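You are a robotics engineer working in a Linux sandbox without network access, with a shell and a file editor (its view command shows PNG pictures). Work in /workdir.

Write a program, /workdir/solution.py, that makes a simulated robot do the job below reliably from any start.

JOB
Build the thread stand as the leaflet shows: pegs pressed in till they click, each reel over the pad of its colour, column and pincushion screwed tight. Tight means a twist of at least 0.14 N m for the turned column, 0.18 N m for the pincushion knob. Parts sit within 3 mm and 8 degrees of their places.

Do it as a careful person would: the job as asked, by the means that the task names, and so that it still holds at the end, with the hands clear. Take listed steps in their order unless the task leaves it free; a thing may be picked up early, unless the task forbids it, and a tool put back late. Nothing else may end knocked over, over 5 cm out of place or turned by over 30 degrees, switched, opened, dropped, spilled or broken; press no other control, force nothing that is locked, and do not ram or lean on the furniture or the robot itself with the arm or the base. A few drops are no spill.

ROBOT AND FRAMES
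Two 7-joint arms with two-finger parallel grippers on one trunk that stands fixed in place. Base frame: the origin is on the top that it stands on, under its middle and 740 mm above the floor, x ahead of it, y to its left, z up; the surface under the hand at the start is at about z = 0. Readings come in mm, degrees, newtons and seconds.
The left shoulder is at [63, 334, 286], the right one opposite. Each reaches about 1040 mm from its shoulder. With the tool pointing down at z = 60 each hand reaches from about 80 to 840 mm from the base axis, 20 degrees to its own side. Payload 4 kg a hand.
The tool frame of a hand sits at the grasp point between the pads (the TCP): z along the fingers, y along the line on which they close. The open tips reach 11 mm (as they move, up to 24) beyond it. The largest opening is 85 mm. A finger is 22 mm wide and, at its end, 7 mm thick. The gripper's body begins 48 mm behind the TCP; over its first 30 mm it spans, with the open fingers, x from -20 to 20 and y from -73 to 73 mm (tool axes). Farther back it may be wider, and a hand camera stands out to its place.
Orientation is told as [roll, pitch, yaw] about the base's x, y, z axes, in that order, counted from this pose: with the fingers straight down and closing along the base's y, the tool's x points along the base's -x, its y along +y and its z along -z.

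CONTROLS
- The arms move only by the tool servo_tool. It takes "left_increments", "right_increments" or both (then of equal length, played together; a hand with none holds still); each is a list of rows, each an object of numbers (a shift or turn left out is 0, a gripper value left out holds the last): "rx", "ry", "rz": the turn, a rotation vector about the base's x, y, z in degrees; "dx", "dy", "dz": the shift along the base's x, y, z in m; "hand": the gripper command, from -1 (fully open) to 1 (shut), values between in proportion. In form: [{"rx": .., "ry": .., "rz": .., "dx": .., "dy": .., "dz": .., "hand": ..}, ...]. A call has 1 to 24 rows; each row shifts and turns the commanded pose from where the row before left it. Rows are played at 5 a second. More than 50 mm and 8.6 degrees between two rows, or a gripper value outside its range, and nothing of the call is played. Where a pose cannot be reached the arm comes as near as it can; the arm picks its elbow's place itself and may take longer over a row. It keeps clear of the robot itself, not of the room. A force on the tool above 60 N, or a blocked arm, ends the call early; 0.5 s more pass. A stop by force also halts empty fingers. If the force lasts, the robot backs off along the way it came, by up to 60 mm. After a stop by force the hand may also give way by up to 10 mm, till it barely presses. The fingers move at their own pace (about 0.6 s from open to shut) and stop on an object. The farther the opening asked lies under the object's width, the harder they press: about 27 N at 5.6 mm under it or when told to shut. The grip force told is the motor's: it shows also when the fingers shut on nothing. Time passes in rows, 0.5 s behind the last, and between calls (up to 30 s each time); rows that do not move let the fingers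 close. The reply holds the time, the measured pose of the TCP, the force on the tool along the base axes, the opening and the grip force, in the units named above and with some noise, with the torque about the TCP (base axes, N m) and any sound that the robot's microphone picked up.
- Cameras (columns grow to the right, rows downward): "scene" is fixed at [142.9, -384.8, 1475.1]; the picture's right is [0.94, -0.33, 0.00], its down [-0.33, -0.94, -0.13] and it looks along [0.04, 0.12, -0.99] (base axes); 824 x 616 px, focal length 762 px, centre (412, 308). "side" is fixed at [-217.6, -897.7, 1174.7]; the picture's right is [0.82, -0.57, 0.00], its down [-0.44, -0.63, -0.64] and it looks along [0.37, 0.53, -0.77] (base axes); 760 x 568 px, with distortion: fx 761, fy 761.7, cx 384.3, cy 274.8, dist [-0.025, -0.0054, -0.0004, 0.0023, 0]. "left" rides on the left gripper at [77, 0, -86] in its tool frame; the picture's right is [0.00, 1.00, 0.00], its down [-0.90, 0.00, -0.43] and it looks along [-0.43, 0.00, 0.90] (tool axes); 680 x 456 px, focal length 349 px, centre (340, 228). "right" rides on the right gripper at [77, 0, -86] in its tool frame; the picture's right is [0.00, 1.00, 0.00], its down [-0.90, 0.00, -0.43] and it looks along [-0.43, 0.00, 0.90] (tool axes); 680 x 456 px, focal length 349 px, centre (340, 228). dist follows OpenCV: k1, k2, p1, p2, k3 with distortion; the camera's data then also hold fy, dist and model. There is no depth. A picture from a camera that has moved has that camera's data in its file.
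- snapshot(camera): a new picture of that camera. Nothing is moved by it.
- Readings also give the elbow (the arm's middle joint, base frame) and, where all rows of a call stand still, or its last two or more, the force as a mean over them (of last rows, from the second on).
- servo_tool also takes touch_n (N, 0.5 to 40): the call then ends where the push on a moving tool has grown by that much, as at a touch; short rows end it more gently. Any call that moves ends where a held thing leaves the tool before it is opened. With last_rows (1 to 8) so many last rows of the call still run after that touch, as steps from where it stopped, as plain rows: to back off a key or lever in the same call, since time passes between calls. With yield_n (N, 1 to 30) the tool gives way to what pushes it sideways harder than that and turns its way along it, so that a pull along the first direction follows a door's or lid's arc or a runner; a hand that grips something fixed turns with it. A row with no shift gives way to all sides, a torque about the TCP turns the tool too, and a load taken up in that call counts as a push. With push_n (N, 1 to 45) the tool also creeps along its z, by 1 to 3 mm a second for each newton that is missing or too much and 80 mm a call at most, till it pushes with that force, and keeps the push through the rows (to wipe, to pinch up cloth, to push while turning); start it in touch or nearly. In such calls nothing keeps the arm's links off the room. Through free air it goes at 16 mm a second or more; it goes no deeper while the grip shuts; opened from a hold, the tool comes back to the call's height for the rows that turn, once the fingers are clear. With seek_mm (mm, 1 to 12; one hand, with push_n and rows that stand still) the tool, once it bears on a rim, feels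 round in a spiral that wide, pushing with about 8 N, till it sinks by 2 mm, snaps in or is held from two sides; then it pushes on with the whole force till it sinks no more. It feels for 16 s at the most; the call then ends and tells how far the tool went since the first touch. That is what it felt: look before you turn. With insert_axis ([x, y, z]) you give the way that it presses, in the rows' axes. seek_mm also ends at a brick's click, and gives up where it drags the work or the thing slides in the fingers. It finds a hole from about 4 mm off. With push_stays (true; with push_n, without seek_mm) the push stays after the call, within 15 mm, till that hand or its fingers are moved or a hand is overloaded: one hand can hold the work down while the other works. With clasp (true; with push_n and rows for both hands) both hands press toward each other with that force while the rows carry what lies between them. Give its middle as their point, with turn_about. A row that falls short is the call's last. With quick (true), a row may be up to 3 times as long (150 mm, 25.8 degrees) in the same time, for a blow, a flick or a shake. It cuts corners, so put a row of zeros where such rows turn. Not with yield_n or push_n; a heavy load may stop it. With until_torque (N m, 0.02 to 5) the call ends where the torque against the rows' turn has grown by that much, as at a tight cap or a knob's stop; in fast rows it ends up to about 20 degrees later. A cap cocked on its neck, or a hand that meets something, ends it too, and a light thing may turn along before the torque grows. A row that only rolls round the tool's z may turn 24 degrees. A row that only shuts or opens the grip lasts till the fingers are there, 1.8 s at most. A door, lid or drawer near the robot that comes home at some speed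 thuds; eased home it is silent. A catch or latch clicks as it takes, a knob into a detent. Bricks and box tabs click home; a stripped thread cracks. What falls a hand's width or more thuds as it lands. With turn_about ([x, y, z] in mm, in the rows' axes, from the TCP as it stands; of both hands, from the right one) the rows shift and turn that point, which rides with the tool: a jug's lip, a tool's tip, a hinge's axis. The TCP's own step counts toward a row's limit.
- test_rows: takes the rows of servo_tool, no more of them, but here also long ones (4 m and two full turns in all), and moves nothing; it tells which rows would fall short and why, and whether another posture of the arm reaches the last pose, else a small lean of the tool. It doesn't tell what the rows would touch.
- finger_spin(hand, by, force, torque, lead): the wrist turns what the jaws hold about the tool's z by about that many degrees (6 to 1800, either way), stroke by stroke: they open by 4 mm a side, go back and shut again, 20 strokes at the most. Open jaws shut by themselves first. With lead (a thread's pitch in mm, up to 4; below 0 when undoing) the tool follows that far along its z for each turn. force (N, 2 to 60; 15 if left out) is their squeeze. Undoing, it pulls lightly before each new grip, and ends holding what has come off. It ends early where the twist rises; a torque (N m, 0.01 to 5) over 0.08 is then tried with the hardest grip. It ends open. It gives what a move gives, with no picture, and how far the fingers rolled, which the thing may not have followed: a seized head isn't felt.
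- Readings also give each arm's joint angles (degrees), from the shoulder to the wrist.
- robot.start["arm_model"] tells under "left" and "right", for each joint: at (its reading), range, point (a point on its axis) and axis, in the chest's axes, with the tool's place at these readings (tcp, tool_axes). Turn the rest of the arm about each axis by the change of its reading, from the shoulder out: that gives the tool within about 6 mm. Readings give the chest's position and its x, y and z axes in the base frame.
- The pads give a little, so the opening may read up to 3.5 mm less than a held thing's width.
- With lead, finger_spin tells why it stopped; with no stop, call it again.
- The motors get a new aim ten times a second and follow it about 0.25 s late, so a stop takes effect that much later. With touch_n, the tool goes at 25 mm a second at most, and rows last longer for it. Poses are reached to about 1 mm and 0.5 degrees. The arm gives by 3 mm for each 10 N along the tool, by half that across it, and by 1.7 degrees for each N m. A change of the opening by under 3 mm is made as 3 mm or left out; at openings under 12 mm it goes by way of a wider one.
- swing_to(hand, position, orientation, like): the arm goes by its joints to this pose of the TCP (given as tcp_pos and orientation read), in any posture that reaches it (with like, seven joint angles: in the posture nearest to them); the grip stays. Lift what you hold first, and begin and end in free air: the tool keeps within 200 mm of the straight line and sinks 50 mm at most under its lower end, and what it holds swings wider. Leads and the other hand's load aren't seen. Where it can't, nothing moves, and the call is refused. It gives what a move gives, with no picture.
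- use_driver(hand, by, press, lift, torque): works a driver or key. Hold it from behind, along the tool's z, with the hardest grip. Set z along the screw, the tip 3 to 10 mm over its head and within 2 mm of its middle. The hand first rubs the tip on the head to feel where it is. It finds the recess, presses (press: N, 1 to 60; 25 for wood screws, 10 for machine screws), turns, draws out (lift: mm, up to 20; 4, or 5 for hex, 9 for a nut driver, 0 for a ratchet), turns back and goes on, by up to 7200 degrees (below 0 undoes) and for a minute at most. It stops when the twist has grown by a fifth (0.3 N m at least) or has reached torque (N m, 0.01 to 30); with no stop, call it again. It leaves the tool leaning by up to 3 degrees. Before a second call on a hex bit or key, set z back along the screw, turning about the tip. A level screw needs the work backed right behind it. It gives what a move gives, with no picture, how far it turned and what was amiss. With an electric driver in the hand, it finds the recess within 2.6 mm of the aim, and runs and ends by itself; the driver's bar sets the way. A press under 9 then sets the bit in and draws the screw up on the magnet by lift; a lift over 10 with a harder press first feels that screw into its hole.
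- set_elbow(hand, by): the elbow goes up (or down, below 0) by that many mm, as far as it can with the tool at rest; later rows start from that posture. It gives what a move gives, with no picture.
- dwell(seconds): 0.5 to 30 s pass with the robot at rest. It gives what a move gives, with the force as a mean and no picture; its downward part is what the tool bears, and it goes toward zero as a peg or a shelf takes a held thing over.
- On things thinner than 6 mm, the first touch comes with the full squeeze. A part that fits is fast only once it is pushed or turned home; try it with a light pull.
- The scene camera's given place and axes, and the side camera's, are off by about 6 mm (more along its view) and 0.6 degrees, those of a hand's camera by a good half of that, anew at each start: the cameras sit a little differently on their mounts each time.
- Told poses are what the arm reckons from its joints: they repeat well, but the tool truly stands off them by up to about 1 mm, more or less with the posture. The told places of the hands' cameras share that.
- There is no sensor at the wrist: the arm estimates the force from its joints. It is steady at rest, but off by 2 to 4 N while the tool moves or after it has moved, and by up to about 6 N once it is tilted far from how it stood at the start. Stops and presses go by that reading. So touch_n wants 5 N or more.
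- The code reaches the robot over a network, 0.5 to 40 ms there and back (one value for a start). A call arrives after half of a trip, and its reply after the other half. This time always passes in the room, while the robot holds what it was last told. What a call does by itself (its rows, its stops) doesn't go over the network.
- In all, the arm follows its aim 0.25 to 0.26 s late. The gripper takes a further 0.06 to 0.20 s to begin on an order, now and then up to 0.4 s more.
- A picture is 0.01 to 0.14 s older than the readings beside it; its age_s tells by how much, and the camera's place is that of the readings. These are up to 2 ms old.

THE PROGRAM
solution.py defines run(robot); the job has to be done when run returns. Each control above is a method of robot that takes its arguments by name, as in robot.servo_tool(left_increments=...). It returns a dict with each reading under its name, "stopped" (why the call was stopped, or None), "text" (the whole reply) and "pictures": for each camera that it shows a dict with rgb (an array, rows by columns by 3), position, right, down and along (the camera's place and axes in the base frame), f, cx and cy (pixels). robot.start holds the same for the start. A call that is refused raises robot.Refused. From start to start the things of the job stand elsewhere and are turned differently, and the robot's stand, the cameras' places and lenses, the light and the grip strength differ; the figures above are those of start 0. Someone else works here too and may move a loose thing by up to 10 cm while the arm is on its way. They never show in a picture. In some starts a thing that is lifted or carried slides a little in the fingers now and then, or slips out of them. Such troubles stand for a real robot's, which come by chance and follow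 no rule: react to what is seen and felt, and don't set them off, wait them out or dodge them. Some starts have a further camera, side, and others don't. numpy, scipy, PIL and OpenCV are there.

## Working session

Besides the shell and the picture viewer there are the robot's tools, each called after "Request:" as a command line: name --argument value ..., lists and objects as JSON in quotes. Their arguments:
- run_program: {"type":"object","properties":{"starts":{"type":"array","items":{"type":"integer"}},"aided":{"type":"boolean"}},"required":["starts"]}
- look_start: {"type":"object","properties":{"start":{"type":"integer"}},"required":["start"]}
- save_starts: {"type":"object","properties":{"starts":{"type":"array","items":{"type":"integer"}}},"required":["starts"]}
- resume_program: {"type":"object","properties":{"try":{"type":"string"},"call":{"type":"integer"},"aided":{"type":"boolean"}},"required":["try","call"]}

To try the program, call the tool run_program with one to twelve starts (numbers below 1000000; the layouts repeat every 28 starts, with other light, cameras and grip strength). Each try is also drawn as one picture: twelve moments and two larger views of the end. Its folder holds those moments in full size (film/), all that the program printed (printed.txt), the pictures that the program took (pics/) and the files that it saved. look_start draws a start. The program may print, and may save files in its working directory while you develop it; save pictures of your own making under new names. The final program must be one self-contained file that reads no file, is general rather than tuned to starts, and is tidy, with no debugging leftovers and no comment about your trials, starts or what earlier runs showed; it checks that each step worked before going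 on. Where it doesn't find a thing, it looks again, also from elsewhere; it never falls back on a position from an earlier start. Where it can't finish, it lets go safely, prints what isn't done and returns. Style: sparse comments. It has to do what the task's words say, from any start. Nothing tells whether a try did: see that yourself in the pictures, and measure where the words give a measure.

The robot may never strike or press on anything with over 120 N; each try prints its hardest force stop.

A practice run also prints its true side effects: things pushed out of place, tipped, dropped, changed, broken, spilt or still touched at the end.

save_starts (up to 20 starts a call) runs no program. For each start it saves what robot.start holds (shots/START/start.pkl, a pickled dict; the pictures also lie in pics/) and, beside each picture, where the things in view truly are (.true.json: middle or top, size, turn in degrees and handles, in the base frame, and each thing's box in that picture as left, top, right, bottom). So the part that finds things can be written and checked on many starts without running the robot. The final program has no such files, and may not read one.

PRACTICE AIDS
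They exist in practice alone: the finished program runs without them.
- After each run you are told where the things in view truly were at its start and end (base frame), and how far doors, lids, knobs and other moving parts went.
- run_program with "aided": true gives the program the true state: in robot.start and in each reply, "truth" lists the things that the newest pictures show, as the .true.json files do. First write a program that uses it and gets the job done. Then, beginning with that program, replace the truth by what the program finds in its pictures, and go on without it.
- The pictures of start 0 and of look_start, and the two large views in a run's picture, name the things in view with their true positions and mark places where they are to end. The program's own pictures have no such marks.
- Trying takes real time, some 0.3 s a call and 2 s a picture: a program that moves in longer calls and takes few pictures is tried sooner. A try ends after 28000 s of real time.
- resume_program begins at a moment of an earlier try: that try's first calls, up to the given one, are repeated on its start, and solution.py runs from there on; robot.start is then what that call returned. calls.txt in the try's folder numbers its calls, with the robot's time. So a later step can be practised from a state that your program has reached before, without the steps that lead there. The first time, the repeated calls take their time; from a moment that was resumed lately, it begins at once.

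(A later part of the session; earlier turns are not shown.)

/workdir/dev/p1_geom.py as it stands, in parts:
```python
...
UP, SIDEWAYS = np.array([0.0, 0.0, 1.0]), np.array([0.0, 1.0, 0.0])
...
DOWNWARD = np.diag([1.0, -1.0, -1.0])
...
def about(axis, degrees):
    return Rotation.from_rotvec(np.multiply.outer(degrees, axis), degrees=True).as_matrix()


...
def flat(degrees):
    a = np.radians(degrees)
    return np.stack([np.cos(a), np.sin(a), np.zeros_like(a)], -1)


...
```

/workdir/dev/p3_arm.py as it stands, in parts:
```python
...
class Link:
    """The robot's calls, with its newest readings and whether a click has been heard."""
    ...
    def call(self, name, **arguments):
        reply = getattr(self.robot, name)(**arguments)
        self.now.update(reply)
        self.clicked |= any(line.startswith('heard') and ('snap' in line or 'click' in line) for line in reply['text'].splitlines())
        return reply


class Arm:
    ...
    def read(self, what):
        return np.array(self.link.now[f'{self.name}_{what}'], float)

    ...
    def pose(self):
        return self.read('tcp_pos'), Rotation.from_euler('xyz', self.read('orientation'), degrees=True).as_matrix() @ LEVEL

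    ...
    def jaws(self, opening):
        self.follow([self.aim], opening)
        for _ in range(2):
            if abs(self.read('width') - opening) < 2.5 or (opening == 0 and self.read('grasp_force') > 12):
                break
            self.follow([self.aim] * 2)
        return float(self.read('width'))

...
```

View /workdir/my/s214.png

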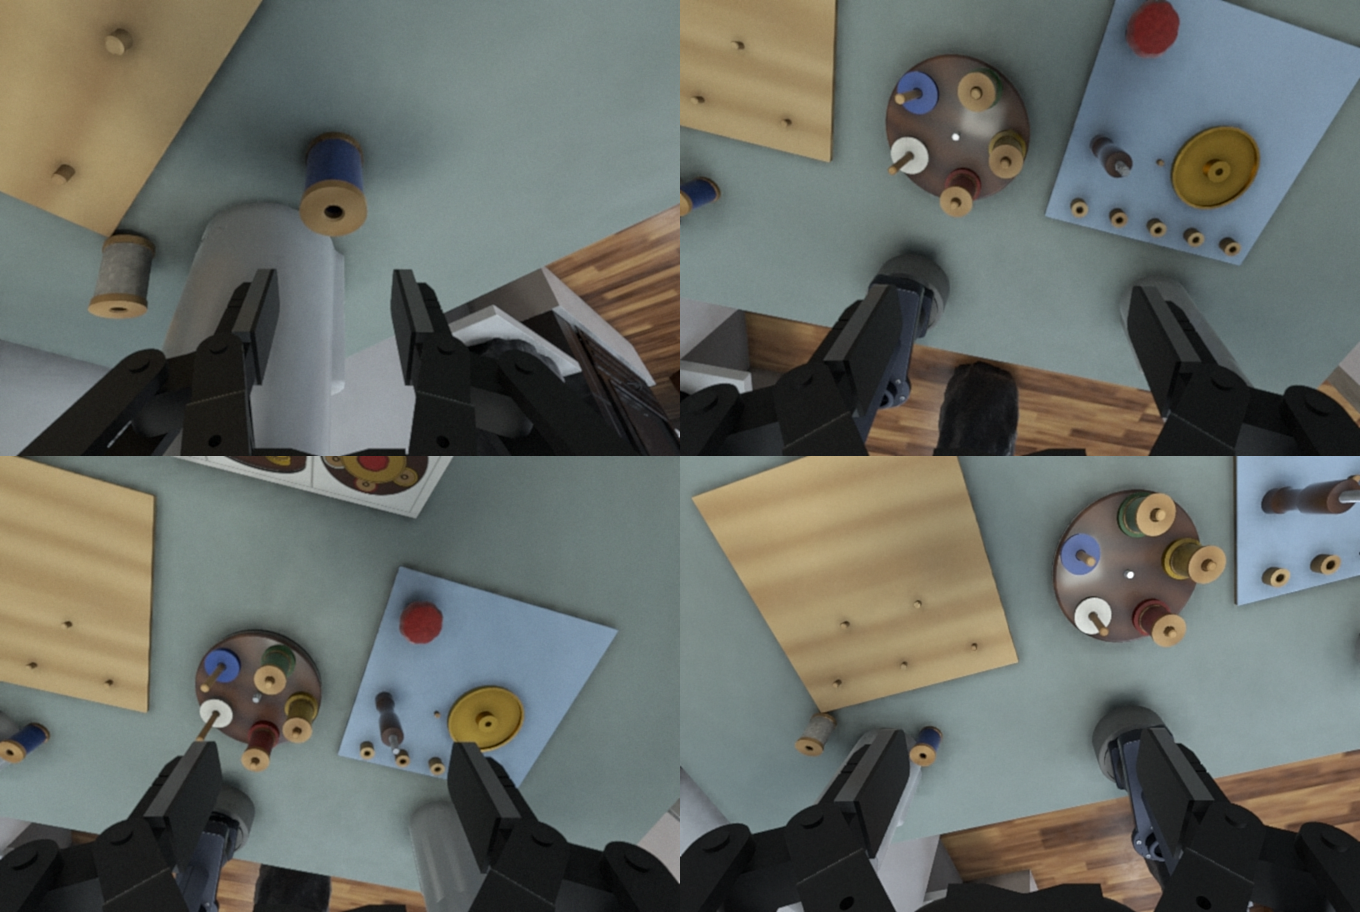

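```bash
cd /workdir/dev; cat p1_geom.py
```

```text
"""Builds the thread stand: five pegs, five reels, the column, the pin dish and the pincushion knob.

Lengths are in mm, angles in degrees. Every part is a solid of revolution, placed by the middle of its
underside (base) and its axis. A pose of a hand is a pair (TCP position, matrix of the tool's axes).
"""
import collections
import copy
import itertools

import cv2
import numpy as np
from scipy import ndimage
from scipy.optimize import linear_sum_assignment
from scipy.spatial.transform import Rotation

UP, SIDEWAYS = np.array([0.0, 0.0, 1.0]), np.array([0.0, 1.0, 0.0])
LEVEL = np.diag([-1.0, 1.0, -1.0])
DOWNWARD = np.diag([1.0, -1.0, -1.0])

COLOURS = ('red', 'yellow', 'green', 'blue', 'white')
BOARD_SIZE, BOARD_TOP = np.array([260.0, 270.0]), 8.0
FOOT_RADIUS, FOOT_TOP, STUD_TOP = 78.0, 22.0, 35.0
PAD_CIRCLE, PAD_TOP = 55.0, 32.0
PITCH = 1.25

# log red/green, log blue/green and log brightness over the table's; then the spreads of saturation, hue and brightness
MATERIALS = {
    'table': (-0.08, 0.00, -0.05, 0.02, 0.02, 0.30), 'tray': (-0.13, 0.15, 0.10, 0.025, 0.02, 0.30),
    'wood': (0.18, -0.30, -0.10, 0.06, 0.03, 0.35), 'walnut': (0.15, -0.02, -0.75, 0.11, 0.09, 0.30),
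    'brass': (0.22, -0.80, -0.15, 0.22, 0.06, 0.45), 'steel': (0.00, 0.03, -0.05, 0.04, 0.04, 0.40),
    'hole': (0.20, -0.30, -1.60, 0.40, 0.35, 0.50), 'red': (0.72, -0.06, -0.70, 0.24, 0.07, 0.35),
    'yellow': (0.20, -0.85, -0.50, 0.25, 0.05, 0.35), 'green': (-0.30, -0.40, -0.80, 0.16, 0.10, 0.35),
    'blue': (-0.18, 0.45, -0.80, 0.14, 0.09, 0.38), 'white': (0.04, -0.06, -0.10, 0.05, 0.03, 0.35),
    'red pad': (0.82, 0.00, -0.25, 0.18, 0.03, 0.25), 'yellow pad': (0.17, -0.93, 0.08, 0.22, 0.04, 0.20),
    'green pad': (-0.43, -0.39, -0.35, 0.13, 0.04, 0.25), 'blue pad': (-0.28, 0.52, -0.25, 0.11, 0.04, 0.22),
    'white pad': (0.00, 0.00, 0.38, 0.025, 0.025, 0.18)}


class Trouble(Exception):
    """A step did not work, but may on another attempt."""


class Stopped(Trouble):
    """An arm met something where free air was expected."""


class GiveUp(Exception):
    """The job cannot be finished."""


def unit(v):
    return v / np.linalg.norm(v, axis=-1, keepdims=True)


def about(axis, degrees):
    return Rotation.from_rotvec(np.multiply.outer(degrees, axis), degrees=True).as_matrix()


def rotvec(R):
    return Rotation.from_matrix(R).as_rotvec(degrees=True)


def angle(a, b):
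    return np.degrees(np.arccos(np.clip(np.dot(a, b), -1, 1)))


def wrap(degrees):
    return (degrees + 180) % 360 - 180


def heading(v):
    return np.degrees(np.arctan2(v[..., 1], v[..., 0]))


def flat(degrees):
    a = np.radians(degrees)
    return np.stack([np.cos(a), np.sin(a), np.zeros_like(a)], -1)


def gap(a, b):
    return np.linalg.norm((np.asarray(a) - b)[..., :2], axis=-1)


def frame(axis):
    """Axes whose z is the given one and whose y is level."""
    y = np.cross(UP, axis)
    y = unit(y) if np.linalg.norm(y) > 1e-6 else SIDEWAYS
    return np.column_stack([np.cross(y, axis), y, axis])


def align(a, b):
    """The smallest turn that takes direction a to direction b."""
    n = np.cross(a, b)
    return about(unit(n), angle(a, b)) if np.linalg.norm(n) > 1e-9 else np.eye(3)


class Shape:
    """Outline: (radius, height, material up to the next corner), from the underside out, up and in.

    key: the material to search for; lies: its tilt when on its side; seats: heights at which the pads can take it,
    the usual one first; width: what the jaws then read; leans: how far the tool may lean from its axis when upright.
    """

    def __init__(self, outline, key=None, lies=None, seats=(), width=None, leans=(0,)):
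        self.corners = np.array([c[:2] for c in outline], float)
        self.materials = [c[2] for c in outline[:-1]]
        self.radius, self.height = self.corners.max(0)
        self.key, self.lies = key, lies
        self.seats, self.width, self.leans, self.plain = seats, width, leans, self
        self.reversible = np.allclose(self.corners[::-1] * [1, -1] + [0, self.height], self.corners)
        slopes = heading(np.diff(self.corners, axis=0))
        self.rims = [corner for i, corner in enumerate(self.corners[1:-1])
                     if wrap(slopes[i + 1] - slopes[i]) > 38 or self.materials[i] != self.materials[i + 1]]
        self.cloud = self.surface(7.0)[0]
        self.patches = self.surface(np.clip(self.radius / 4, 3.0, 10.0))
        self.section = np.zeros((int(self.height * 5) + 5, int(self.radius * 5) + 5), np.uint8)
        cv2.fillPoly(self.section, [np.round(self.corners * 5 + [0, 1]).astype(np.int32)], 1)
        self.section = cv2.erode(self.section, np.ones((3, 3), np.uint8)).astype(bool)

    def endwise(self):
        """The same shape, as the jaws take it by its two ends."""
        shape = copy.copy(self)
        shape.width = self.height
        return shape

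    def contains(self, local):
        rows, columns = self.section.shape
        return self.section[np.clip(local[..., 2] * 5 + 1.5, 0, rows - 1).astype(int),
                            np.minimum(np.hypot(local[..., 0], local[..., 1]) * 5 + 0.5, columns - 1).astype(int)]

    def surface(self, step):
        """Points, normals, areas and material numbers, about a step apart."""
        out = []
        for i, (a, b) in enumerate(zip(self.corners, self.corners[1:])):
            length = np.linalg.norm(b - a)
            rings = int(np.ceil(length / step))
            out_r, out_z = (b - a)[::-1] * [1, -1] / length
            for k in range(rings):
                r, z = a + (b - a) * (k + 0.5) / rings
                n = max(6, int(2 * np.pi * r / step))
                ring = flat((np.arange(n) + k % 2 / 2) * 360 / n)
                out.append((ring * r + UP * z, ring * out_r + UP * out_z, np.full(n, 2 * np.pi * r * length / rings / n),
                            np.full(n, list(MATERIALS).index(self.materials[i]))))
        return [np.concatenate(column) for column in zip(*out)]


def reel_shape(colour):
    return Shape([(0, 0.8, 'hole'), (4.3, 0.8, 'wood'), (16, 0, 'wood'), (16, 5, 'wood'), (14.8, 5, colour), (14.8, 41, 'wood'),
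                  (16, 41, 'wood'), (16, 46, 'wood'), (4.3, 45.2, 'hole'), (0, 45.2, None)],
                 key=colour, lies=90.0, seats=(32, 23, 39), width=32, leans=(0, 10, 20, 30, 45, 60))


PEG = Shape([(0, 0, 'wood'), (2.8, 0, 'wood'), (4, 1.2, 'wood'), (4, 66.8, 'wood'), (2.8, 68, 'wood'), (0, 68, None)],
            key='wood', lies=90.0, seats=(54, 34, 41, 47, 61), width=8, leans=(0, 10, 20, 30, 40))
SOCKET = Shape([(0, 0, 'wood'), (9.5, 0, 'wood'), (9.5, 16, 'wood'), (5.1, 16, 'hole'), (0, 16, None)])
COLUMN = Shape([(0, 0, 'walnut'), (11.8, 0, 'walnut'), (11.8, 16, 'walnut'), (8.8, 22, 'walnut'), (8.8, 45, 'walnut'),
                (12.2, 52, 'walnut'), (12.2, 85, 'walnut'), (3.9, 85, 'steel'), (3.9, 109, 'steel'), (0, 109, None)],
               key='walnut', lies=90.0, seats=(72, 58, 65, 80, 8), width=24.7, leans=(0, 10, 20, 30))
DISH = Shape([(0, 0, 'hole'), (4.1, 0, 'brass'), (48, 0, 'brass'), (48, 9, 'brass'), (45, 9, 'brass'), (45, 3, 'brass'),
              (12, 3, 'brass'), (12, 16, 'brass'), (4.1, 16, 'hole'), (0, 16, None)],
             key='brass', seats=(12,), width=24, leans=(0, 8, 15))
KNOB = Shape([(0, 0, 'walnut'), (14.7, 0, 'walnut'), (14.7, 12, 'walnut'), (17.6, 12, 'walnut'), (17.6, 21.5, 'red'),
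              (23.2, 33, 'red'), (19.8, 45, 'red'), (9.5, 49.5, 'red'), (0, 50, None)],
             key='red', lies=76.0, seats=(35,), width=46, leans=(0, 10, 20))
DISC = Shape([(0, 0, 'walnut'), (77.6, 0, 'walnut'), (77.6, 18.5, 'walnut'), (71, FOOT_TOP, 'walnut'), (3.9, FOOT_TOP, 'steel'),
              (3.9, STUD_TOP, 'steel'), (0, STUD_TOP, None)], key='walnut')
REELS = {c: reel_shape(c) for c in COLOURS}
PADS = {c: Shape([(0, 0, c), (19.6, 0, c), (19.6, 10, c + ' pad'), (4.1, 9.2, 'hole'), (0, 9.2, None)]) for c in COLOURS}


class Thing:
    def __init__(self, name, shape, base, axis=UP):
        self.name, self.shape = name, shape
        self.base, self.axis = np.array(base, float), np.array(axis, float)

    def at(self, base, axis=None):
        return Thing(self.name, self.shape, base, self.axis if axis is None else axis)

    def carried(self, pose):
        return self.at(pose[0] + pose[1] @ self.base, pose[1] @ self.axis)

    def relative(self, pose):
        return self.at((self.base - pose[0]) @ pose[1], self.axis @ pose[1])

    def flipped(self):
        return self.at(self.top, -self.axis)

    @property
    def top(self):
        return self.base + self.axis * self.shape.height

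    @property
    def middle(self):
        return self.base + self.axis * self.shape.height / 2

    @property
    def tilt(self):
        return angle(self.axis, UP)

    def cloud(self):
        return self.base + self.shape.cloud @ frame(self.axis).T

    def hides(self, points, eye):
        """Which of the points lie behind this thing, seen from the eye."""
        axes = frame(self.axis)
        local, rays = (points - self.base) @ axes, unit(eye - points) @ axes
        reach = np.hypot(self.shape.radius, self.shape.height / 2)
        offset = UP * self.shape.height / 2 - local
        nearest = (offset * rays).sum(1)
        hidden = ((offset ** 2).sum(1) - nearest ** 2 < reach ** 2) & (nearest > -reach)
        steps = np.maximum(nearest[hidden] - reach, 0.8)[:, None] + np.arange(0, 2 * reach, 1.5)
        hidden[hidden] = self.shape.contains(local[hidden, None] + rays[hidden, None] * steps[..., None]).any(1)
        return hidden

    def contour(self, place, step):
        """Points and tangents of the rims and of the outline, seen from a place."""
        axes, shape = frame(self.axis), self.shape
        eye = (place - self.base) @ axes
        points, tangents = [], []
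        for r, z in shape.rims:
            n = int(np.clip(2 * np.pi * r / step, 10, 72))
            turns = (np.arange(n) + 0.5) * 360 / n
            points.append(flat(turns) * r + UP * z)
            tangents.append(flat(turns + 90))
        for a, b in zip(shape.corners, shape.corners[1:]):
            dr, dz = b - a
            cosine = (a[0] + dr / dz * (eye[2] - a[1])) / max(np.hypot(*eye[:2]), 1e-6) if dz > 2 else 1
            if abs(cosine) < 0.97:
                n = int(np.ceil(dz / step))
                r, z = (a + (b - a) * ((np.arange(n) + 0.5) / n)[:, None]).T
                for out in flat(heading(eye) + np.degrees(np.arccos(cosine)) * np.array([1, -1])):
                    points.append(out * r[:, None] + UP * z[:, None])
                    tangents.append(np.tile(unit(out * dr + UP * dz), (n, 1)))
        return self.base + np.concatenate(points) @ axes.T, np.concatenate(tangents) @ axes.T


class Board:
    """A board's middle on the table and the heading of its first side. It can be fitted like a thing."""

    def __init__(self, base, turn, size=BOARD_SIZE):
        self.base = self.middle = np.array(base, float)
        self.turn, self.axis, self.half = turn, flat(turn), np.asarray(size) / 2
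        self.axes = about(UP, turn)[:, :2]
        self.corners = self.base + (np.array([[1, 1], [-1, 1], [-1, -1], [1, -1]]) * self.half) @ self.axes.T

    def covers(self, points, margin):
        return (abs((points - self.base) @ self.axes) < self.half + margin).all(-1)

    def hides(self, points, eye):
        return np.zeros(len(points), bool)

    def contour(self, place, step):
        points, tangents = [], []
        for a, b in zip(self.corners, np.roll(self.corners, -1, 0)):
            for height in (BOARD_TOP, 0.0)[:1 + (np.cross(place - a, b - a)[2] > 0)]:
                points.append(np.linspace(a, b, int(self.half[0] / step) + 3)[1:-1] + UP * height)
                tangents.append(np.tile(unit(b - a), (len(points[-1]), 1)))
        return np.concatenate(points), np.concatenate(tangents)


class Foot:
    """The foot's middle on the table and the heading of its first pad."""

    def __init__(self, base, turn):
        self.base, self.turn = np.array(base, float), turn

    def place(self, colour=None):
        if colour is None:
            return self.base.copy()
        return self.base + PAD_CIRCLE * flat(self.turn + 72.0 * COLOURS.index(colour))

    def pieces(self):
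        pads = [Thing(c + ' pad', PADS[c], self.place(c) + UP * FOOT_TOP) for c in COLOURS]
        return [Thing('foot', DISC, self.base)] + pads
```

```bash
cd /workdir/dev; cat p2c_scene.py; cat res.py; echo ------; cat fake.py; echo ------; cat inject.py; echo -----; cat ed.py; echo ----; cat t54.py; echo; cat ../runs/025_start135/printed.txt | tail -20; tail -30 ../runs/025_start135/log.txt | cut -c1-330
```

```text
# ---------------------------------------------------------------- the scene

class Step:
    """A part and its pad (None: the middle); the heights at which it enters, comes to rest and is home."""

    def __init__(self, name, shape, pad, entry, rest, home=None, twist=None):
        self.name, self.shape, self.pad = name, shape, pad
        self.entry, self.rest, self.home, self.twist = entry, rest, home or rest, twist

    def __str__(self):
        return f'peg in the {self.pad} pad' if self.shape is PEG else self.name

    def on(self, foot, height):
        return Thing(self.name, self.shape, foot.place(self.pad) + UP * height)


# The leaflet's order; within a stage it is free.
STAGES = ([Step('peg', PEG, c, PAD_TOP, FOOT_TOP) for c in COLOURS],
          [Step(c + ' reel', REELS[c], c, 90.0, PAD_TOP) for c in COLOURS],
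          [Step('column', COLUMN, None, STUD_TOP, 27.0, FOOT_TOP, twist=0.25)],
          [Step('dish', DISH, None, 131.0, 107.0)],
          [Step('knob', KNOB, None, 131.0, 130.0, 123.0, twist=0.35)])
STEPS = [step for stage in STAGES for step in stage]


class Scene:
    """Where things are believed to be. A loose part is a list: the part, then its socket if it has one."""

    def __init__(self):
        self.ground = self.foot = None
        self.loose, self.sockets, self.mounted = [], [], {}

    def stand(self, foot=None, without=None):
        foot = foot or self.foot
        return foot.pieces() + [step.on(foot, height) for step, height in self.mounted.items() if step is not without]

    def things(self, without=None):
        everything = self.stand() + self.sockets + [thing for part in self.loose for thing in part]
        return [thing for thing in everything if thing is not without]

    def near(self, thing, reach=170):
        return [other for other in self.things(thing) if gap(other.middle, thing.middle) < reach]

    def find_foot(self, views):
        """Checks the foot where it was, or else looks for it everywhere."""
        def confirmed(foot):
            chosen = best_views(views, foot.base + UP * PAD_TOP, [])
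            for slack in (7.0, 3.0):
                foot, support, _ = self.fitted_foot(foot, chosen, slack=slack)
            if support > (0.55 if all(view.eye.trim.any() for view in chosen) else 0.3) and likeness(self.stand(foot), chosen, self.ground)[0] > 0.7:
                self.foot = foot
            return self.foot is foot

        if self.foot and confirmed(self.foot):
            return True
        postures = [self.stand(Foot([0, 0, 0], turn)) for turn in np.arange(0, 360, 10.0)]
        for place in seeds(DISC, views, self.ground, [], 15)[:2]:
            for _ in range(3 if self.mounted else 1):
                chosen = best_views(views, place + UP * PAD_TOP, [])
                things = best_posture(postures, place, chosen, self.ground, []) if chosen else postures[0]
                place = things[0].base
            if chosen and confirmed(Foot(place, heading(things[1].base - place))):
                return True
        return False

    def fitted_foot(self, foot, views, others=(), slack=4.0, trimmed=False, without=None):
        """The foot fitted to the views, the support for it, and the change to the camera's trim."""
        def moved(x):
            return Foot(foot.base + [x[0], x[1], 0], foot.turn + x[2])

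        spread = [slack] * 3 + [3, 3, 7, 0.35, 0.35, 0.35] * trimmed
        x, support = fit(lambda x: self.stand(moved(x), without), spread, views, others, slack, trimmed)
        return moved(x), support, x[3:]

    def fit_foot(self, view, others, without=None):
        """Corrects the foot's place from a close view; False if it is not there."""
        foot, support, _ = self.fitted_foot(self.foot, [view], others, without=without)
        if support < 0.75:
            for shift in flat(np.arange(4) * 90.0) * 6:
                other = self.fitted_foot(Foot(self.foot.base + shift, self.foot.turn), [view], others, without=without)
                foot, support = other[:2] if other[1] > support + 0.04 else (foot, support)
        if support > 0.55:
            self.foot = foot
        return support > 0.55

    def open_steps(self):
        """The steps of the first unfinished stage whose parts are not on the stand."""
        return next(filter(None, ([step for step in stage if step not in self.mounted] for stage in STAGES)), [])

    def seats(self, sockets, wanted):
        """For each socket and each open place of the stand, the parts that may stand in it."""
        yield from ([[Thing('peg', PEG, socket.base), socket]] for socket in sockets if 'peg' in wanted)
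        shapes = {step.name: step.shape for step in self.open_steps()}
        for step in self.open_steps():
            yield [[Thing(name, shape, step.on(self.foot, step.rest + (shape is PEG)).base)] for name, shape in shapes.items()]

    def find_parts(self, views, wanted):
        """Looks for the loose parts of the wanted names, the plainly placed ones first; returns their sightings."""
        sockets = self.sockets + [socket for part in self.loose for socket in part[1:]]
        found, known, wanted, ground = [], self.stand(), list(wanted), self.ground

        def keep(new):
            for sighting in list(new):
                if sighting.part.name in wanted:
                    wanted.remove(sighting.part.name)
                    found.append(sighting)
                    known.extend(sighting.things)
                    explain(sighting.things, views, ground)

        for view in views:
            view.odds = None
        for options in self.seats(sockets, wanted):
            chosen, near = surroundings(options[0][0].top, views, known)
            there = [Sighting(things, chosen, ground, near, seated=True) for things in options if chosen]
            keep(sighting for sighting in sorted(there, key=lambda sighting: -sighting.like)[:1] if sighting.clear)
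        explain(self.stand() + sockets, views, ground)
        for thorough in (False, True):
            for name, shape in (('dish', DISH), ('knob', KNOB), ('column', COLUMN)):
                keep(sightings(name, shape, views, ground, known, 3 if thorough else 6, thorough) if name in wanted else [])
            keep(sort_reels([c for c in COLOURS if c + ' reel' in wanted], views, ground, known, thorough))
            for _ in range(wanted.count('peg') if thorough else int('peg' in wanted)):
                pegs = sightings('peg', PEG, views, ground, known, 4 if thorough else 10, thorough)
                keep(pegs[:1] if thorough else pegs)
        self.loose = [sighting.things for sighting in found]
        self.sockets = [socket for socket in sockets if all(gap(socket.base, t.base) > 15 for t in known if t.shape is SOCKET)]
        return found

    def adopt(self):
        """Counts a loose part that stands in its own place as put there; a peg is fitted anew, for its click."""
        for step, part in itertools.product(self.open_steps(), list(self.loose)):
            thing = part[0]
            if (thing.name == step.name and step.shape is not PEG and thing.tilt < 8
                    and gap(thing.base, self.foot.place(step.pad)) < 4 and thing.base[2] < max(step.entry - 3, step.rest + 3)):
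                self.mounted[step] = max(thing.base[2], step.home)
                self.loose.remove(part)

    def on_foot(self, thing):
        return gap(thing.cloud(), self.foot.base).min() < FOOT_RADIUS - 5

# ---- resume
_init = Job.__init__
def _i(self, robot):
    if 'arm_model' not in robot.start: robot.start['arm_model'] = {'left': {'point': [[60, 330, 0]]}, 'right': {'point': [[60, -330, 0]]}}
    _init(self, robot)
    _S['link'] = self.link
    for s in STEPS:
        if PRESET(s): self.scene.mounted[s] = s.home; self.done.append(s)
    self.unfold = self.recover
    def build(_b=self.build):
        keep = _G['STAGES']
        class Stages(tuple):
            def __iter__(s):
                import sys
                if sys._getframe(1).f_code.co_name == 'build': return iter([[x for x in st if not PRESET(x)] for st in keep[:UPTO]])
                return iter(keep)
        _G['STAGES'] = Stages(keep); _b()
    self.build = build
Job.__init__ = _i
------
import time,sys,os,pickle
for f in ('p1_geom','p3_arm','p2a_view','p2b_find','p2c_scene','p4_plan','p5_job','truthlib'):
    exec(compile(open(f+'.py').read(),f+'.py','exec'))
np.set_printoptions(precision=1,suppress=True,linewidth=200)
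def ground_of(g):
    G=Ground.__new__(Ground); G.right,G.left,G.far=g.right-10,g.left-20,g.far+3
    G.boards={n:Board([*b[:2],0],0.) for n,b in zip(('tray','wood'),g.b)}
    return G
class FakeRobot:
    class Refused(Exception): pass
    def __init__(s,start): s.start=start; s.job=None; s.t=0
    def put(s,arm,p,R,w=None):
        o={f'{arm.name}_tcp_pos':p,f'{arm.name}_orientation':Rotation.from_matrix(R@LEVEL).as_euler('xyz',degrees=True),f'{arm.name}_elbow':arm.posture(p,R)[1],f'{arm.name}_joint angles':arm.posture(p,R)[0],'text':'heard: snap torque asked for','stopped':None}
        if w is not None: o[f'{arm.name}_width']=w
        return o
    def arm(s,k): return next(a for a in s.job.arms if a.name+'_increments' in k or k.get('hand')==a.name)
    def servo_tool(s,**k):
        a=s.arm(k); p,R=a.pose; w=None
        for r in k[a.name+'_increments']:
            p=p+1000*np.array([r['dx'],r['dy'],r['dz']]); R=Rotation.from_rotvec([r['rx'],r['ry'],r['rz']],degrees=True).as_matrix()@R
            if 'hand' in r: w=max((1-r['hand'])*42.5, s.job.want if r['hand']==1 else 0)
            s.t+=.2
        o=s.put(a,p,R,w)
        if k.get('touch_n')==5 and not a.held: return dict(o,stopped='touch',**{a.name+'_tcp_pos':p+UP*5})
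        return o
    def test_rows(s,**k): return dict(text='')
    def swing_to(s,**k): return s.put(s.arm(k),np.array(k['position']),Rotation.from_euler('xyz',k['orientation'],degrees=True).as_matrix()@LEVEL)
    def finger_spin(s,**k): return dict(text='torque asked for')
class FakeJob(Job):
    want=0; notes=[]
    def look(s,arm): return None
    def survey(s):
        s.lost=False; s.notes.append('SURVEY')
    def close_in(s,g,part): s.want=g.shape.width; s.notes.append('%s%s:%s%s%d'%(part[0].name[:3],'*'*int(part[0].tilt>50),'E'*(type(g) is EndGrasp),g.arm.name[0],g.lean))
    def aim_at(s,*a): pass
    def check_seat(s,*a): pass
    def put_down(s,arm,t): r=Job.put_down(s,arm,t); s.notes+=['STAND' if t.tilt<50 else 'RELAY']*r; return r
    def regrip(s,arm,step): s.notes.append('regrip'); return Job.regrip(s,arm,step)
    def route(s,arm,pose,opening=None):
        r=Job.route(s,arm,pose,opening)
        if r is None: s.notes.append('NOROUTE-'+sys._getframe(1).f_code.co_name+'-'+sys._getframe(2).f_code.co_name); s.bad=(arm,arm.aim,pose,opening,arm.held)
        return r
fit_held=lambda held,*a:(held,1)
def make(s):
    r=FakeRobot(pickle.load(open(f'../shots/{s}/start.pkl','rb'))); j=r.job=FakeJob(r); j.notes=[]
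    foot,loose,g=truth_world(load_truth(s)); j.scene.ground=ground_of(g); j.scene.foot=foot
    j.scene.loose=[[t]+[Thing('socket',SOCKET,t.base)]*(t.shape is PEG) for t in loose]; j.lost=False
    j.unfold()
    return j
if __name__=='__main__':
  for s in (map(int,sys.argv[1:]) if sys.argv[1:] else range(28)):
    j=make(s); t0=time.time()
    for arm in j.arms:
        n=0; base=j.scene.foot.base; outward=heading(base-arm.shoulder)
        for roll,height in ((0,230),(-75,170),(75,155)):
            n+=any(j.go(arm,upright(base+out*flat(outward)+UP*height,outward+roll),JAW_SPAN) for out in (10,45,80))
        if n<3: j.notes.append(f'CAL{n}')
    j.unfold=lambda:None
    try: j.build(); j.finish()
    except GiveUp as e: j.notes.append('GIVEUP '+str(e))
    print(s,' '.join(j.notes),'%.0fs'%(time.time()-t0),flush=True)
------

# ---- fault injection
_rng = np.random.default_rng(); _count = collections.Counter()
_travel = Arm.travel
def _tv(self, poses, opening=None):
    import sys
    names = [f.name for f in traceback.extract_stack()]
    if self.held and ('carry' in names or 'take' in names) and _count[self.held.name] < 2 and sum(_count.values()) < 4:
        p = {'peg': .12, 'column': .35, 'dish': .35, 'knob': .35}.get(self.held.name, .14) * (0.3 if 'take' in names else 1)
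        if _rng.random() < p:
            _count[self.held.name] += 1
            fine = [pose for a, b in zip([self.aim] + poses, poses) for pose in self.line(a, b, 49.0, 8.4)]
            k = int(_rng.integers(len(fine) // 2 if 'take' in names else 1, len(fine) + 1)); k = min(k, len(fine) - 1)
            if k > 20: self.follow(fine[:k - 18]); fine = fine[k - 18:]; k = 18
            part = fine[:k + 3]; part += part[-1:] * (k + 4 - len(part))
            rows = self.rows(part); rows[k]['hand'] = 1 - 2 * (self.held.shape.width + 7) / 85
            self.link.call('servo_tool', **{self.name + '_increments': rows}); self.aim = self.pose; self.parked = False
            LOG('INJECT drop', self.held.name, self.pose[0]); self.jaws(0.0)
            if not self.grips(self.held.shape, self.read('width')): raise Stopped('injected')
            return _travel(self, [self.aim] + fine[k + 3:] + poses[-1:], opening)
    return _travel(self, poses, opening)
Arm.travel = _tv
-----
def sub(f, pairs):
    s=open(f).read()
    for a,b in pairs:
        assert s.count(a)==1,(f,a,s.count(a))
        s=s.replace(a,b)
    open(f,'w').write(s)
def between(f,a,b,new):
    s=open(f).read(); i=s.index(a); j=s.index(b,i) if b else len(s); open(f,'w').write(s[:i]+new+s[j:])
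----
exec(open('t42.py').read().split("j,found,views=")[0])
ds=[os.path.basename(d) for d in sorted(glob.glob('../runs/024_*')+glob.glob('../runs/018_*')+glob.glob('../runs/017_*')) if os.path.exists(d+'/log.txt')]
for d in ds[int(sys.argv[1])::2]:
    j=make(int(d.split('start')[1])%28); sc=j.scene; truth=[p[0] for p in sc.loose]; sc.loose=[]; sc.sockets=[]
    try: views,trims=survey_views(d,0)
    except Exception as e: print(d,'skip'); continue
    if len(trims)<2 or not views: print(d,'skip'); continue
    for v in views: v.eye.trim=trims[v.name]
    sc.ground=Ground(views); assert sc.find_foot(views); sc.ground.fit_boards(views)
    found=sc.find_parts(views,[x.name for x in STEPS])
    err=[min(np.linalg.norm(t.middle-f.part.middle) for t in truth if t.name==f.part.name) for f in found]
    print(d,len(found),'pegs clear',sum(f.clear for f in found if f.part.shape is PEG),'minS %.2f'%min(f.support for f in found if f.part.shape is PEG),'bad',[(f.part.name,f.part.middle.round(),round(e)) for f,e in zip(found,err) if e>7],flush=True)

Setback: the blue reel is out of reach.
Setback: the blue reel is out of reach.
Setback: the blue reel is out of reach.
Setback: the blue reel is out of reach.
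Setback: the blue reel is out of reach.
Setback: the blue reel is out of reach.
Setback: the blue reel is out of reach.
Setback: the blue reel is out of reach.
Setback: the blue reel is out of reach.
Setback: the blue reel is out of reach.
Setback: the blue reel is out of reach.
Giving up: the blue reel could not be fitted.
Not done: blue reel, column, dish, knob.
sim 1029 s, real 671 s
[984]    pic 108 left
[986]    pic 109 left
[987]    pic 110 left
[990]    pic 111 right
[992]    #269 swing_to r {} [205.1 -45.5 265.5] F [ 2.8 -2.  -0.2] Tz -0.23 w 84.8   
[994]    pic 112 right
[996]    pic 113 right
[997]    pic 114 right
[999]    pic 115 left
[1002]    #278 swing_to l {} [315.3 455.1 264.9] F [ 0.1 -0.4  2.2] Tz -0.03 w 85.1   
[1003]    pic 116 left
[1003]   foot found True foot [226.5 189.7  17.5] t0.0 err [ 0.5  0.7 -0.5] tt0 [0.88, 0.88]
[1003]   parts 4 dis[264, -238, 13]/7?0.81 blu[62, 400, 16]/90 col[250, 20, 62]/1 kno[280, -111, 33]/0 ground -460.0 830.0 425.0 12
[1003] STEP blue reel call 280
[1024]    #282 swing_to l {} [174.9 515.2 265.5] F [-0.9 -2.   0.5] Tz 0.03 w 85.1   
[1024]    test_rows left hand would fall short: row 23, 24 (row 23: the arm would meet the robot's body; short by 20.0 mm and 0.0 degrees; no clear posture reaches the last pose from here; it does with the tool turned by [-30.0, 0.0, 0.0] degrees about the base axes)
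[1024]    test_rows left hand would fall short: row 15, 16 (row 15: the arm would meet the robot's body; short by 20.0 mm and 0.0 degrees; no clear posture reaches the last pose from here; it does with the tool turned by [-30.0, 0.0, 0.0] degrees about the base axes)
[1024]    test_rows left hand would fall short: row 23, 24 (row 23: the arm would meet the robot's body; short by 20.0 mm and 0.0 degrees; no clear posture reaches the last pose from here)
[1024]    test_rows left hand would fall short: row 15, 16 (row 15: the arm would meet the robot's body; short by 20.0 mm and 0.0 degrees; no clear posture reaches the last pose from here)
[1024]    test_rows left hand would fall short: row 18 (row 18: the arm would meet the robot's body; short by 51.0 mm and 0.0 degrees; no clear posture reaches the last pose from here; it does with the tool turned by [-30.0, 0.0, 0.0] degrees about the base axes)
[1024]    test_rows left hand would fall short: row 24 (row 24: the arm would meet the robot's body; short by 52.0 mm and 0.0 degrees; no clear posture reaches the last pose from here; it does with the tool turned by [-30.0, 0.0, 0.0] degrees about the base axes)
[1024]    test_rows left hand would fall short: row 16, 17 (row 16: the arm would meet the robot's body; short by 15.0 mm and 0.0 degrees; no clear posture reaches the last pose from here)
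[1024]    test_rows left hand would fall short: row 23, 24 (row 23: the arm would meet the robot's body; short by 20.0 mm and 0.0 degrees; no clear posture reaches the last pose from here)
[1024]    test_rows left hand would fall short: row 15, 16 (row 15: the arm would meet the robot's body; short by 20.0 mm and 0.0 degrees; no clear posture reaches the last pose from here)
[1024]    test_rows left hand would fall short: row 18 (row 18: the arm would meet the robot's body; short by 36.0 mm and 0.0 degrees; no clear posture reaches the last pose from here; it does with the tool turned by [-21.0, -14.0, 16.0] degrees about the base axes)
[1024]    test_rows left hand would fall short: row 24 (row 24: the arm would meet the robot's body; short by 37.0 mm and 0.0 degrees; no clear posture reaches the last pose from here; it does with the tool turned by [-30.0, 0.0, 0.0] degrees about the base axes)
[1024]    test_rows left hand would fall short: row 16, 17 (row 16: the arm would meet the robot's body; short by 15.0 mm and 0.0 degrees; no clear posture reaches the last pose from here)
[1024]    test_rows left hand would fall short: row 23, 24 (row 23: the arm would meet the robot's body; short by 20.0 mm and 0.0 degrees; no clear posture reaches the last pose from here)
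[1024]    test_rows left hand would fall short: row 15, 16 (row 15: the arm would meet the robot's body; short by 20.0 mm and 0.0 degrees; no clear posture reaches the last pose from here)
[1024] TROUBLE <run_path>.Trouble: the blue reel is out of reach ['in build', 'in g', 'in install', 'in fetch', 'in pick_up']
```

```bash
cd /workdir/dev; cat > probe1.py <<'E'

import re
def run(robot):
    if 'arm_model' not in robot.start: robot.start['arm_model'] = {'left': {'point': [[60, 330, 0]]}, 'right': {'point': [[60, -330, 0]]}}
    link = Link(robot); L, A = Arm(link, 'left'), Arm(link, 'right')
    print(L.shoulder, A.shoulder, A.pose[0], A.read('width'))
    post = L.shoulder * [1, 1, 0]
    def limit(phi, lean, roll, z, hand=None, show=False):
        out = flat(phi)
        R = about(UP, phi) @ about(SIDEWAYS, lean) @ about(UP, roll) @ DOWNWARD
        far = (post + out * 160 + UP * 110, R)
        rs = np.arange(124, 43, -4.0)
        poses = [far, (post + out * 160 + UP * z, R)] + [(post + out * r + UP * z, R) for r in rs]
        rows = A.rows(poses)
        if hand is not None: rows[0]['hand'] = hand
        try: t = link.call('test_rows', right_increments=rows)['text']
        except robot.Refused as e: return 'ref'
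        if show: print(t[:400])
        m = re.search(r'\(row (\d+): (.*?); short by ([\d.]+)', t)
        if not m: return 'free'
        k = int(m.group(1))
        return ('%.0f' % (rs[k - 3] + float(m.group(3))) if k > 2 else 'row%d' % k) + ('' if 'body' in m.group(2) else '!' + m.group(2)[:25])
    print(limit(-75, 30, 0, 40, show=True))
    for roll in (0, 90):
        for phi in (-90, -75, -45):
            print('roll', roll, 'phi', phi, [(lean, limit(phi, lean, roll, 40)) for lean in (10, 20, 30, 45, 60, 75)])
    for z in (20, 40, 60, 80, 110):
        print('z', z, [(lean, limit(-75, lean, 0, z)) for lean in (30, 45, 60)])
    for hand in (-1, 0, 1):
        print('hand', hand, [(lean, limit(-75, lean, 0, 40, hand)) for lean in (30, 45, 60)])
    for w in (85, 20, 2):
        A.jaws(w)
        print('w', w, [(lean, limit(-75, lean, 0, 40)) for lean in (30, 45, 60)])
E
cat p1_geom.py p3_arm.py probe1.py > ../solution.py; python3 -m py_compile ../solution.py && echo ok
```

```text
ok
```

Request:
resume_program --try "027_start214" --call 249 --aided true

```text
start 214: the program ran to its end; ended at 396 s after 73 calls; force stops 0; side effects: none; picture: runs/028_start214/film.png
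truly, at the start (base frame, mm): thread stand foot middle [223.0, -23.0, 18.0], turned -72.0 degrees; red cotton reel middle [324.0, 148.0, 31.0], turned 176.0 degrees; yellow cotton reel middle [218.0, 276.0, 31.0], turned 18.0 degrees; green cotton reel middle [234.0, 436.0, 15.0], turned -7.0 degrees; blue cotton reel middle [78.0, 239.0, 23.0], turned -67.0 degrees; white cotton reel middle [130.0, 391.0, 26.0], turned 91.0 degrees; pin dish middle [259.0, -314.0, 16.0], turned 89.0 degrees; wooden peg middle [175.0, -180.0, 42.0], turned -90.0 degrees; wooden peg middle [175.0, -230.0, 42.0], turned -90.0 degrees; wooden peg middle [175.0, -280.0, 42.0], turned -90.0 degrees; wooden peg middle [175.0, -330.0, 42.0], turned -90.0 degrees; wooden peg middle [175.0, -380.0, 42.0], turned -90.0 degrees; turned column middle [250.0, -180.0, 63.0], turned -90.0 degrees; pincushion knob middle [364.0, -179.0, 33.0], turned -164.0 degrees; thread stand leaflet middle [546.0, 69.0, 133.0], turned -88.0 degrees; reel board middle [280.0, 250.0, 9.0], turned -90.0 degrees
truly, at the end (base frame, mm): thread stand foot middle [223.0, -24.0, 18.0], turned -72.0 degrees; red cotton reel middle [170.0, -41.0, 56.0], turned 150.0 degrees; yellow cotton reel middle [223.0, -79.0, 56.0], turned 32.0 degrees; green cotton reel middle [275.0, -40.0, 56.0], turned -15.0 degrees; blue cotton reel middle [78.0, 239.0, 23.0], turned -67.0 degrees; white cotton reel middle [130.0, 391.0, 26.0], turned 91.0 degrees; pin dish middle [259.0, -313.0, 16.0], turned 89.0 degrees; wooden peg middle [170.0, -41.0, 56.0], turned -84.0 degrees; wooden peg middle [223.0, -79.0, 56.0], turned -88.0 degrees; wooden peg middle [275.0, -40.0, 56.0], turned -165.0 degrees; wooden peg middle [255.0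, 21.0, 56.0], turned -162.0 degrees; wooden peg middle [190.0, 21.0, 56.0], turned 157.0 degrees; turned column middle [250.0, -178.0, 63.0], turned -90.0 degrees; pincushion knob middle [364.0, -178.0, 33.0], turned -164.0 degrees; reel board middle [280.0, 250.0, 9.0], turned -90.0 degrees
[ 60.  329.9 285.9] [  60.  -330.1  285.9] [ 80.2 235.3 106.3] 44.9
right hand would fall short: row 18, 19, 20, 21, 22, 23 (row 18: the arm would meet the robot's body; short by 3.0 mm and 0.0 degrees; no clear posture reaches the last pose from here)
67
roll 0 phi -90 [(10, '90'), (20, '74'), (30, '65'), (45, 'row2'), (60, 'row2'), (75, 'row1!joint 4 at its end (1 is ')]
roll 0 phi -75 [(10, '92'), (20, '75'), (30, '67'), (45, '73'), (60, '74'), (75, '74')]
roll 0 phi -45 [(10, '93'), (20, '76'), (30, '69'), (45, '74'), (60, '76'), (75, '75')]
roll 90 phi -90 [(10, '106'), (20, '94'), (30, '90'), (45, '88'), (60, '85'), (75, 'row1!joint 4 at its end (1 is ')]
roll 90 phi -75 [(10, '107'), (20, '95'), (30, '91'), (45, '89'), (60, '87'), (75, '82')]
roll 90 phi -45 [(10, '109'), (20, '97'), (30, '93'), (45, '91'), (60, '88'), (75, '83')]
z 20 [(30, '58'), (45, '53'), (60, '51')]
z 40 [(30, '67'), (45, '73'), (60, '74')]
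z 60 [(30, '71'), (45, '73'), (60, '74')]
z 80 [(30, '71'), (45, '73'), (60, '74')]
z 110 [(30, '71'), (45, '73'), (60, '74')]
hand -1 [(30, '67'), (45, '73'), (60, '74')]
hand 0 [(30, '67'), (45, '73'), (60, '74')]
hand 1 [(30, '67'), (45, '73'), (60, '74')]
w 85 [(30, '58'), (45, '53'), (60, '52')]
w 20 [(30, '70'), (45, '76'), (60, '80')]
w 2 [(30, '70'), (45, '77'), (60, '80')]
```

```bash
cd /workdir/dev; cat > probe2.py <<'E'

import re, pickle
def run(robot):
    print(robot.start['text'][:900])
    print([ (t['name'], t['centre'], t.get('tilt')) for t in robot.start.get('truth', []) if 'blue' in t['name']])
    if 'arm_model' not in robot.start: robot.start['arm_model'] = {'left': {'point': [[60, 330, 0]]}, 'right': {'point': [[60, -330, 0]]}}
    link = Link(robot); L, A = Arm(link, 'left'), Arm(link, 'right')
    r = link.call('snapshot', camera='right'); r = link.call('snapshot', camera='scene')
    print([ (t['name'], t['centre'], t.get('tilt')) for t in r.get('truth', []) if 'blue' in t['name']])
    post = L.shoulder * [1, 1, 0]
    def limit(post, phi, lean, roll, z):
        out = flat(phi)
        R = about(UP, phi) @ about(SIDEWAYS, lean) @ about(UP, roll) @ DOWNWARD
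        rs = np.arange(124, 43, -4.0)
        poses = [(post + out * 160 + UP * 110, R), (post + out * 160 + UP * z, R)] + [(post + out * r + UP * z, R) for r in rs]
        try: t = link.call('test_rows', right_increments=A.rows(poses))['text']
        except robot.Refused as e: return None
        m = re.search(r'\(row (\d+): (.*?); short by ([\d.]+)', t)
        if not m: return 44.0
        k = int(m.group(1))
        return rs[k - 3] + float(m.group(3)) if k > 2 and 'body' in m.group(2) else None
    data = []
    for w in (85, 70, 56, 45, 32, 20):
        got = A.jaws(w)
        for roll in (0, 30, 90):
            for lean in (20, 30, 45, 60):
                row = [limit(post, -60, lean, roll, z) for z in (12, 20, 26, 32, 40, 70)]
                data.append(('post', got, roll, lean, row))
    for w in (56, 32):
        got = A.jaws(w)
        for phi in (0, -45, -80):
            for lean in (20, 30, 45, 60):
                data.append(('mast', got, phi, lean, [limit(post * 0, phi, lean, 0, z) for z in (12, 20, 26, 32, 40, 70)]))
    pickle.dump(data, open('guard.pkl', 'wb'))
E
cat p1_geom.py p3_arm.py probe2.py > ../solution.py; python3 -m py_compile ../solution.py && echo ok
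```

```text
ok
```

Request:
resume_program --try "027_start214" --call 255 --aided true

```text
start 214: the program ran to its end; ended at 423 s after 586 calls; force stops 0; side effects: none; picture: runs/029_start214/film.png
truly, at the start (base frame, mm): thread stand foot middle [223.0, -23.0, 18.0], turned -72.0 degrees; red cotton reel middle [324.0, 148.0, 31.0], turned 176.0 degrees; yellow cotton reel middle [218.0, 276.0, 31.0], turned 18.0 degrees; green cotton reel middle [234.0, 436.0, 15.0], turned -7.0 degrees; blue cotton reel middle [78.0, 239.0, 23.0], turned -67.0 degrees; white cotton reel middle [130.0, 391.0, 26.0], turned 91.0 degrees; pin dish middle [259.0, -314.0, 16.0], turned 89.0 degrees; wooden peg middle [175.0, -180.0, 42.0], turned -90.0 degrees; wooden peg middle [175.0, -230.0, 42.0], turned -90.0 degrees; wooden peg middle [175.0, -280.0, 42.0], turned -90.0 degrees; wooden peg middle [175.0, -330.0, 42.0], turned -90.0 degrees; wooden peg middle [175.0, -380.0, 42.0], turned -90.0 degrees; turned column middle [250.0, -180.0, 63.0], turned -90.0 degrees; pincushion knob middle [364.0, -179.0, 33.0], turned -164.0 degrees; thread stand leaflet middle [546.0, 69.0, 133.0], turned -88.0 degrees; reel board middle [280.0, 250.0, 9.0], turned -90.0 degrees
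truly, at the end (base frame, mm): thread stand foot middle [223.0, -24.0, 18.0], turned -72.0 degrees; red cotton reel middle [170.0, -41.0, 56.0], turned 150.0 degrees; yellow cotton reel middle [223.0, -79.0, 56.0], turned 32.0 degrees; green cotton reel middle [275.0, -40.0, 56.0], turned -15.0 degrees; blue cotton reel middle [254.0, 21.0, 56.0], turned 45.0 degrees; white cotton reel middle [130.0, 391.0, 26.0], turned 91.0 degrees; pin dish middle [259.0, -313.0, 16.0], turned 89.0 degrees; wooden peg middle [170.0, -41.0, 56.0], turned -84.0 degrees; wooden peg middle [223.0, -79.0, 56.0], turned -88.0 degrees; wooden peg middle [275.0, -40.0, 56.0], turned -165.0 degrees; wooden peg middle [255.0, 21.0, 56.0], turned -162.0 degrees; wooden peg middle [190.0, 21.0, 56.0], turned 157.0 degrees; turned column middle [250.0, -178.0, 63.0], turned -90.0 degrees; pincushion knob middle [364.0, -178.0, 33.0], turned -164.0 degrees; reel board middle [280.0, 250.0, 9.0], turned -90.0 degrees; thread stand leaflet middle [546.0, 69.0, 133.0], turned -88.0 degrees
time_s: 403.4
left_tcp_pos: [309.5, 457.2, 269.7]
left_orientation: [0.1, -0.1, -152.9]
left_ft_force: [-1.7, -0.3, -2.0]
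left_torque: [-0.03, -0.3, -0.16]
left_width: 14.0
left_grasp_force: 0.1
left_joint angles: [-6.7, -1.6, 20.3, 115.4, 0.5, 66.2, -0.2]
left_elbow: [49.9, 335.1, 706.1]
right_tcp_pos: [258.2, 24.8, 157.7]
right_orientation: [0.2, -20.3, -120.2]
right_ft_force: [-1.0, 1.5, 0.6]
right_torque: [-0.1, -0.13, 0.09]
right_width: 31.2
right_grasp_force: 42.8
right_joint angles: [48.3, 38.8, -20.4, 86.4, 10.6, 77.4, -11.2]
right_elbow: [238.1, -137.7, 615.1]
right joints allow a turn about the tool's z of: [230.0, -230.0]
chest position: [0.0, -0.1, 285.9]
chest axes: [[1.0, 0.0, 0.0], [0.0, 1.0, 0.0], [0.0, 0.0, 1.0]]
[('blue cotton reel', [256.0, 21.0, 138.0], 0)]
[('blue cotton reel', [256.0, 21.0, 138.0], 0)]
```

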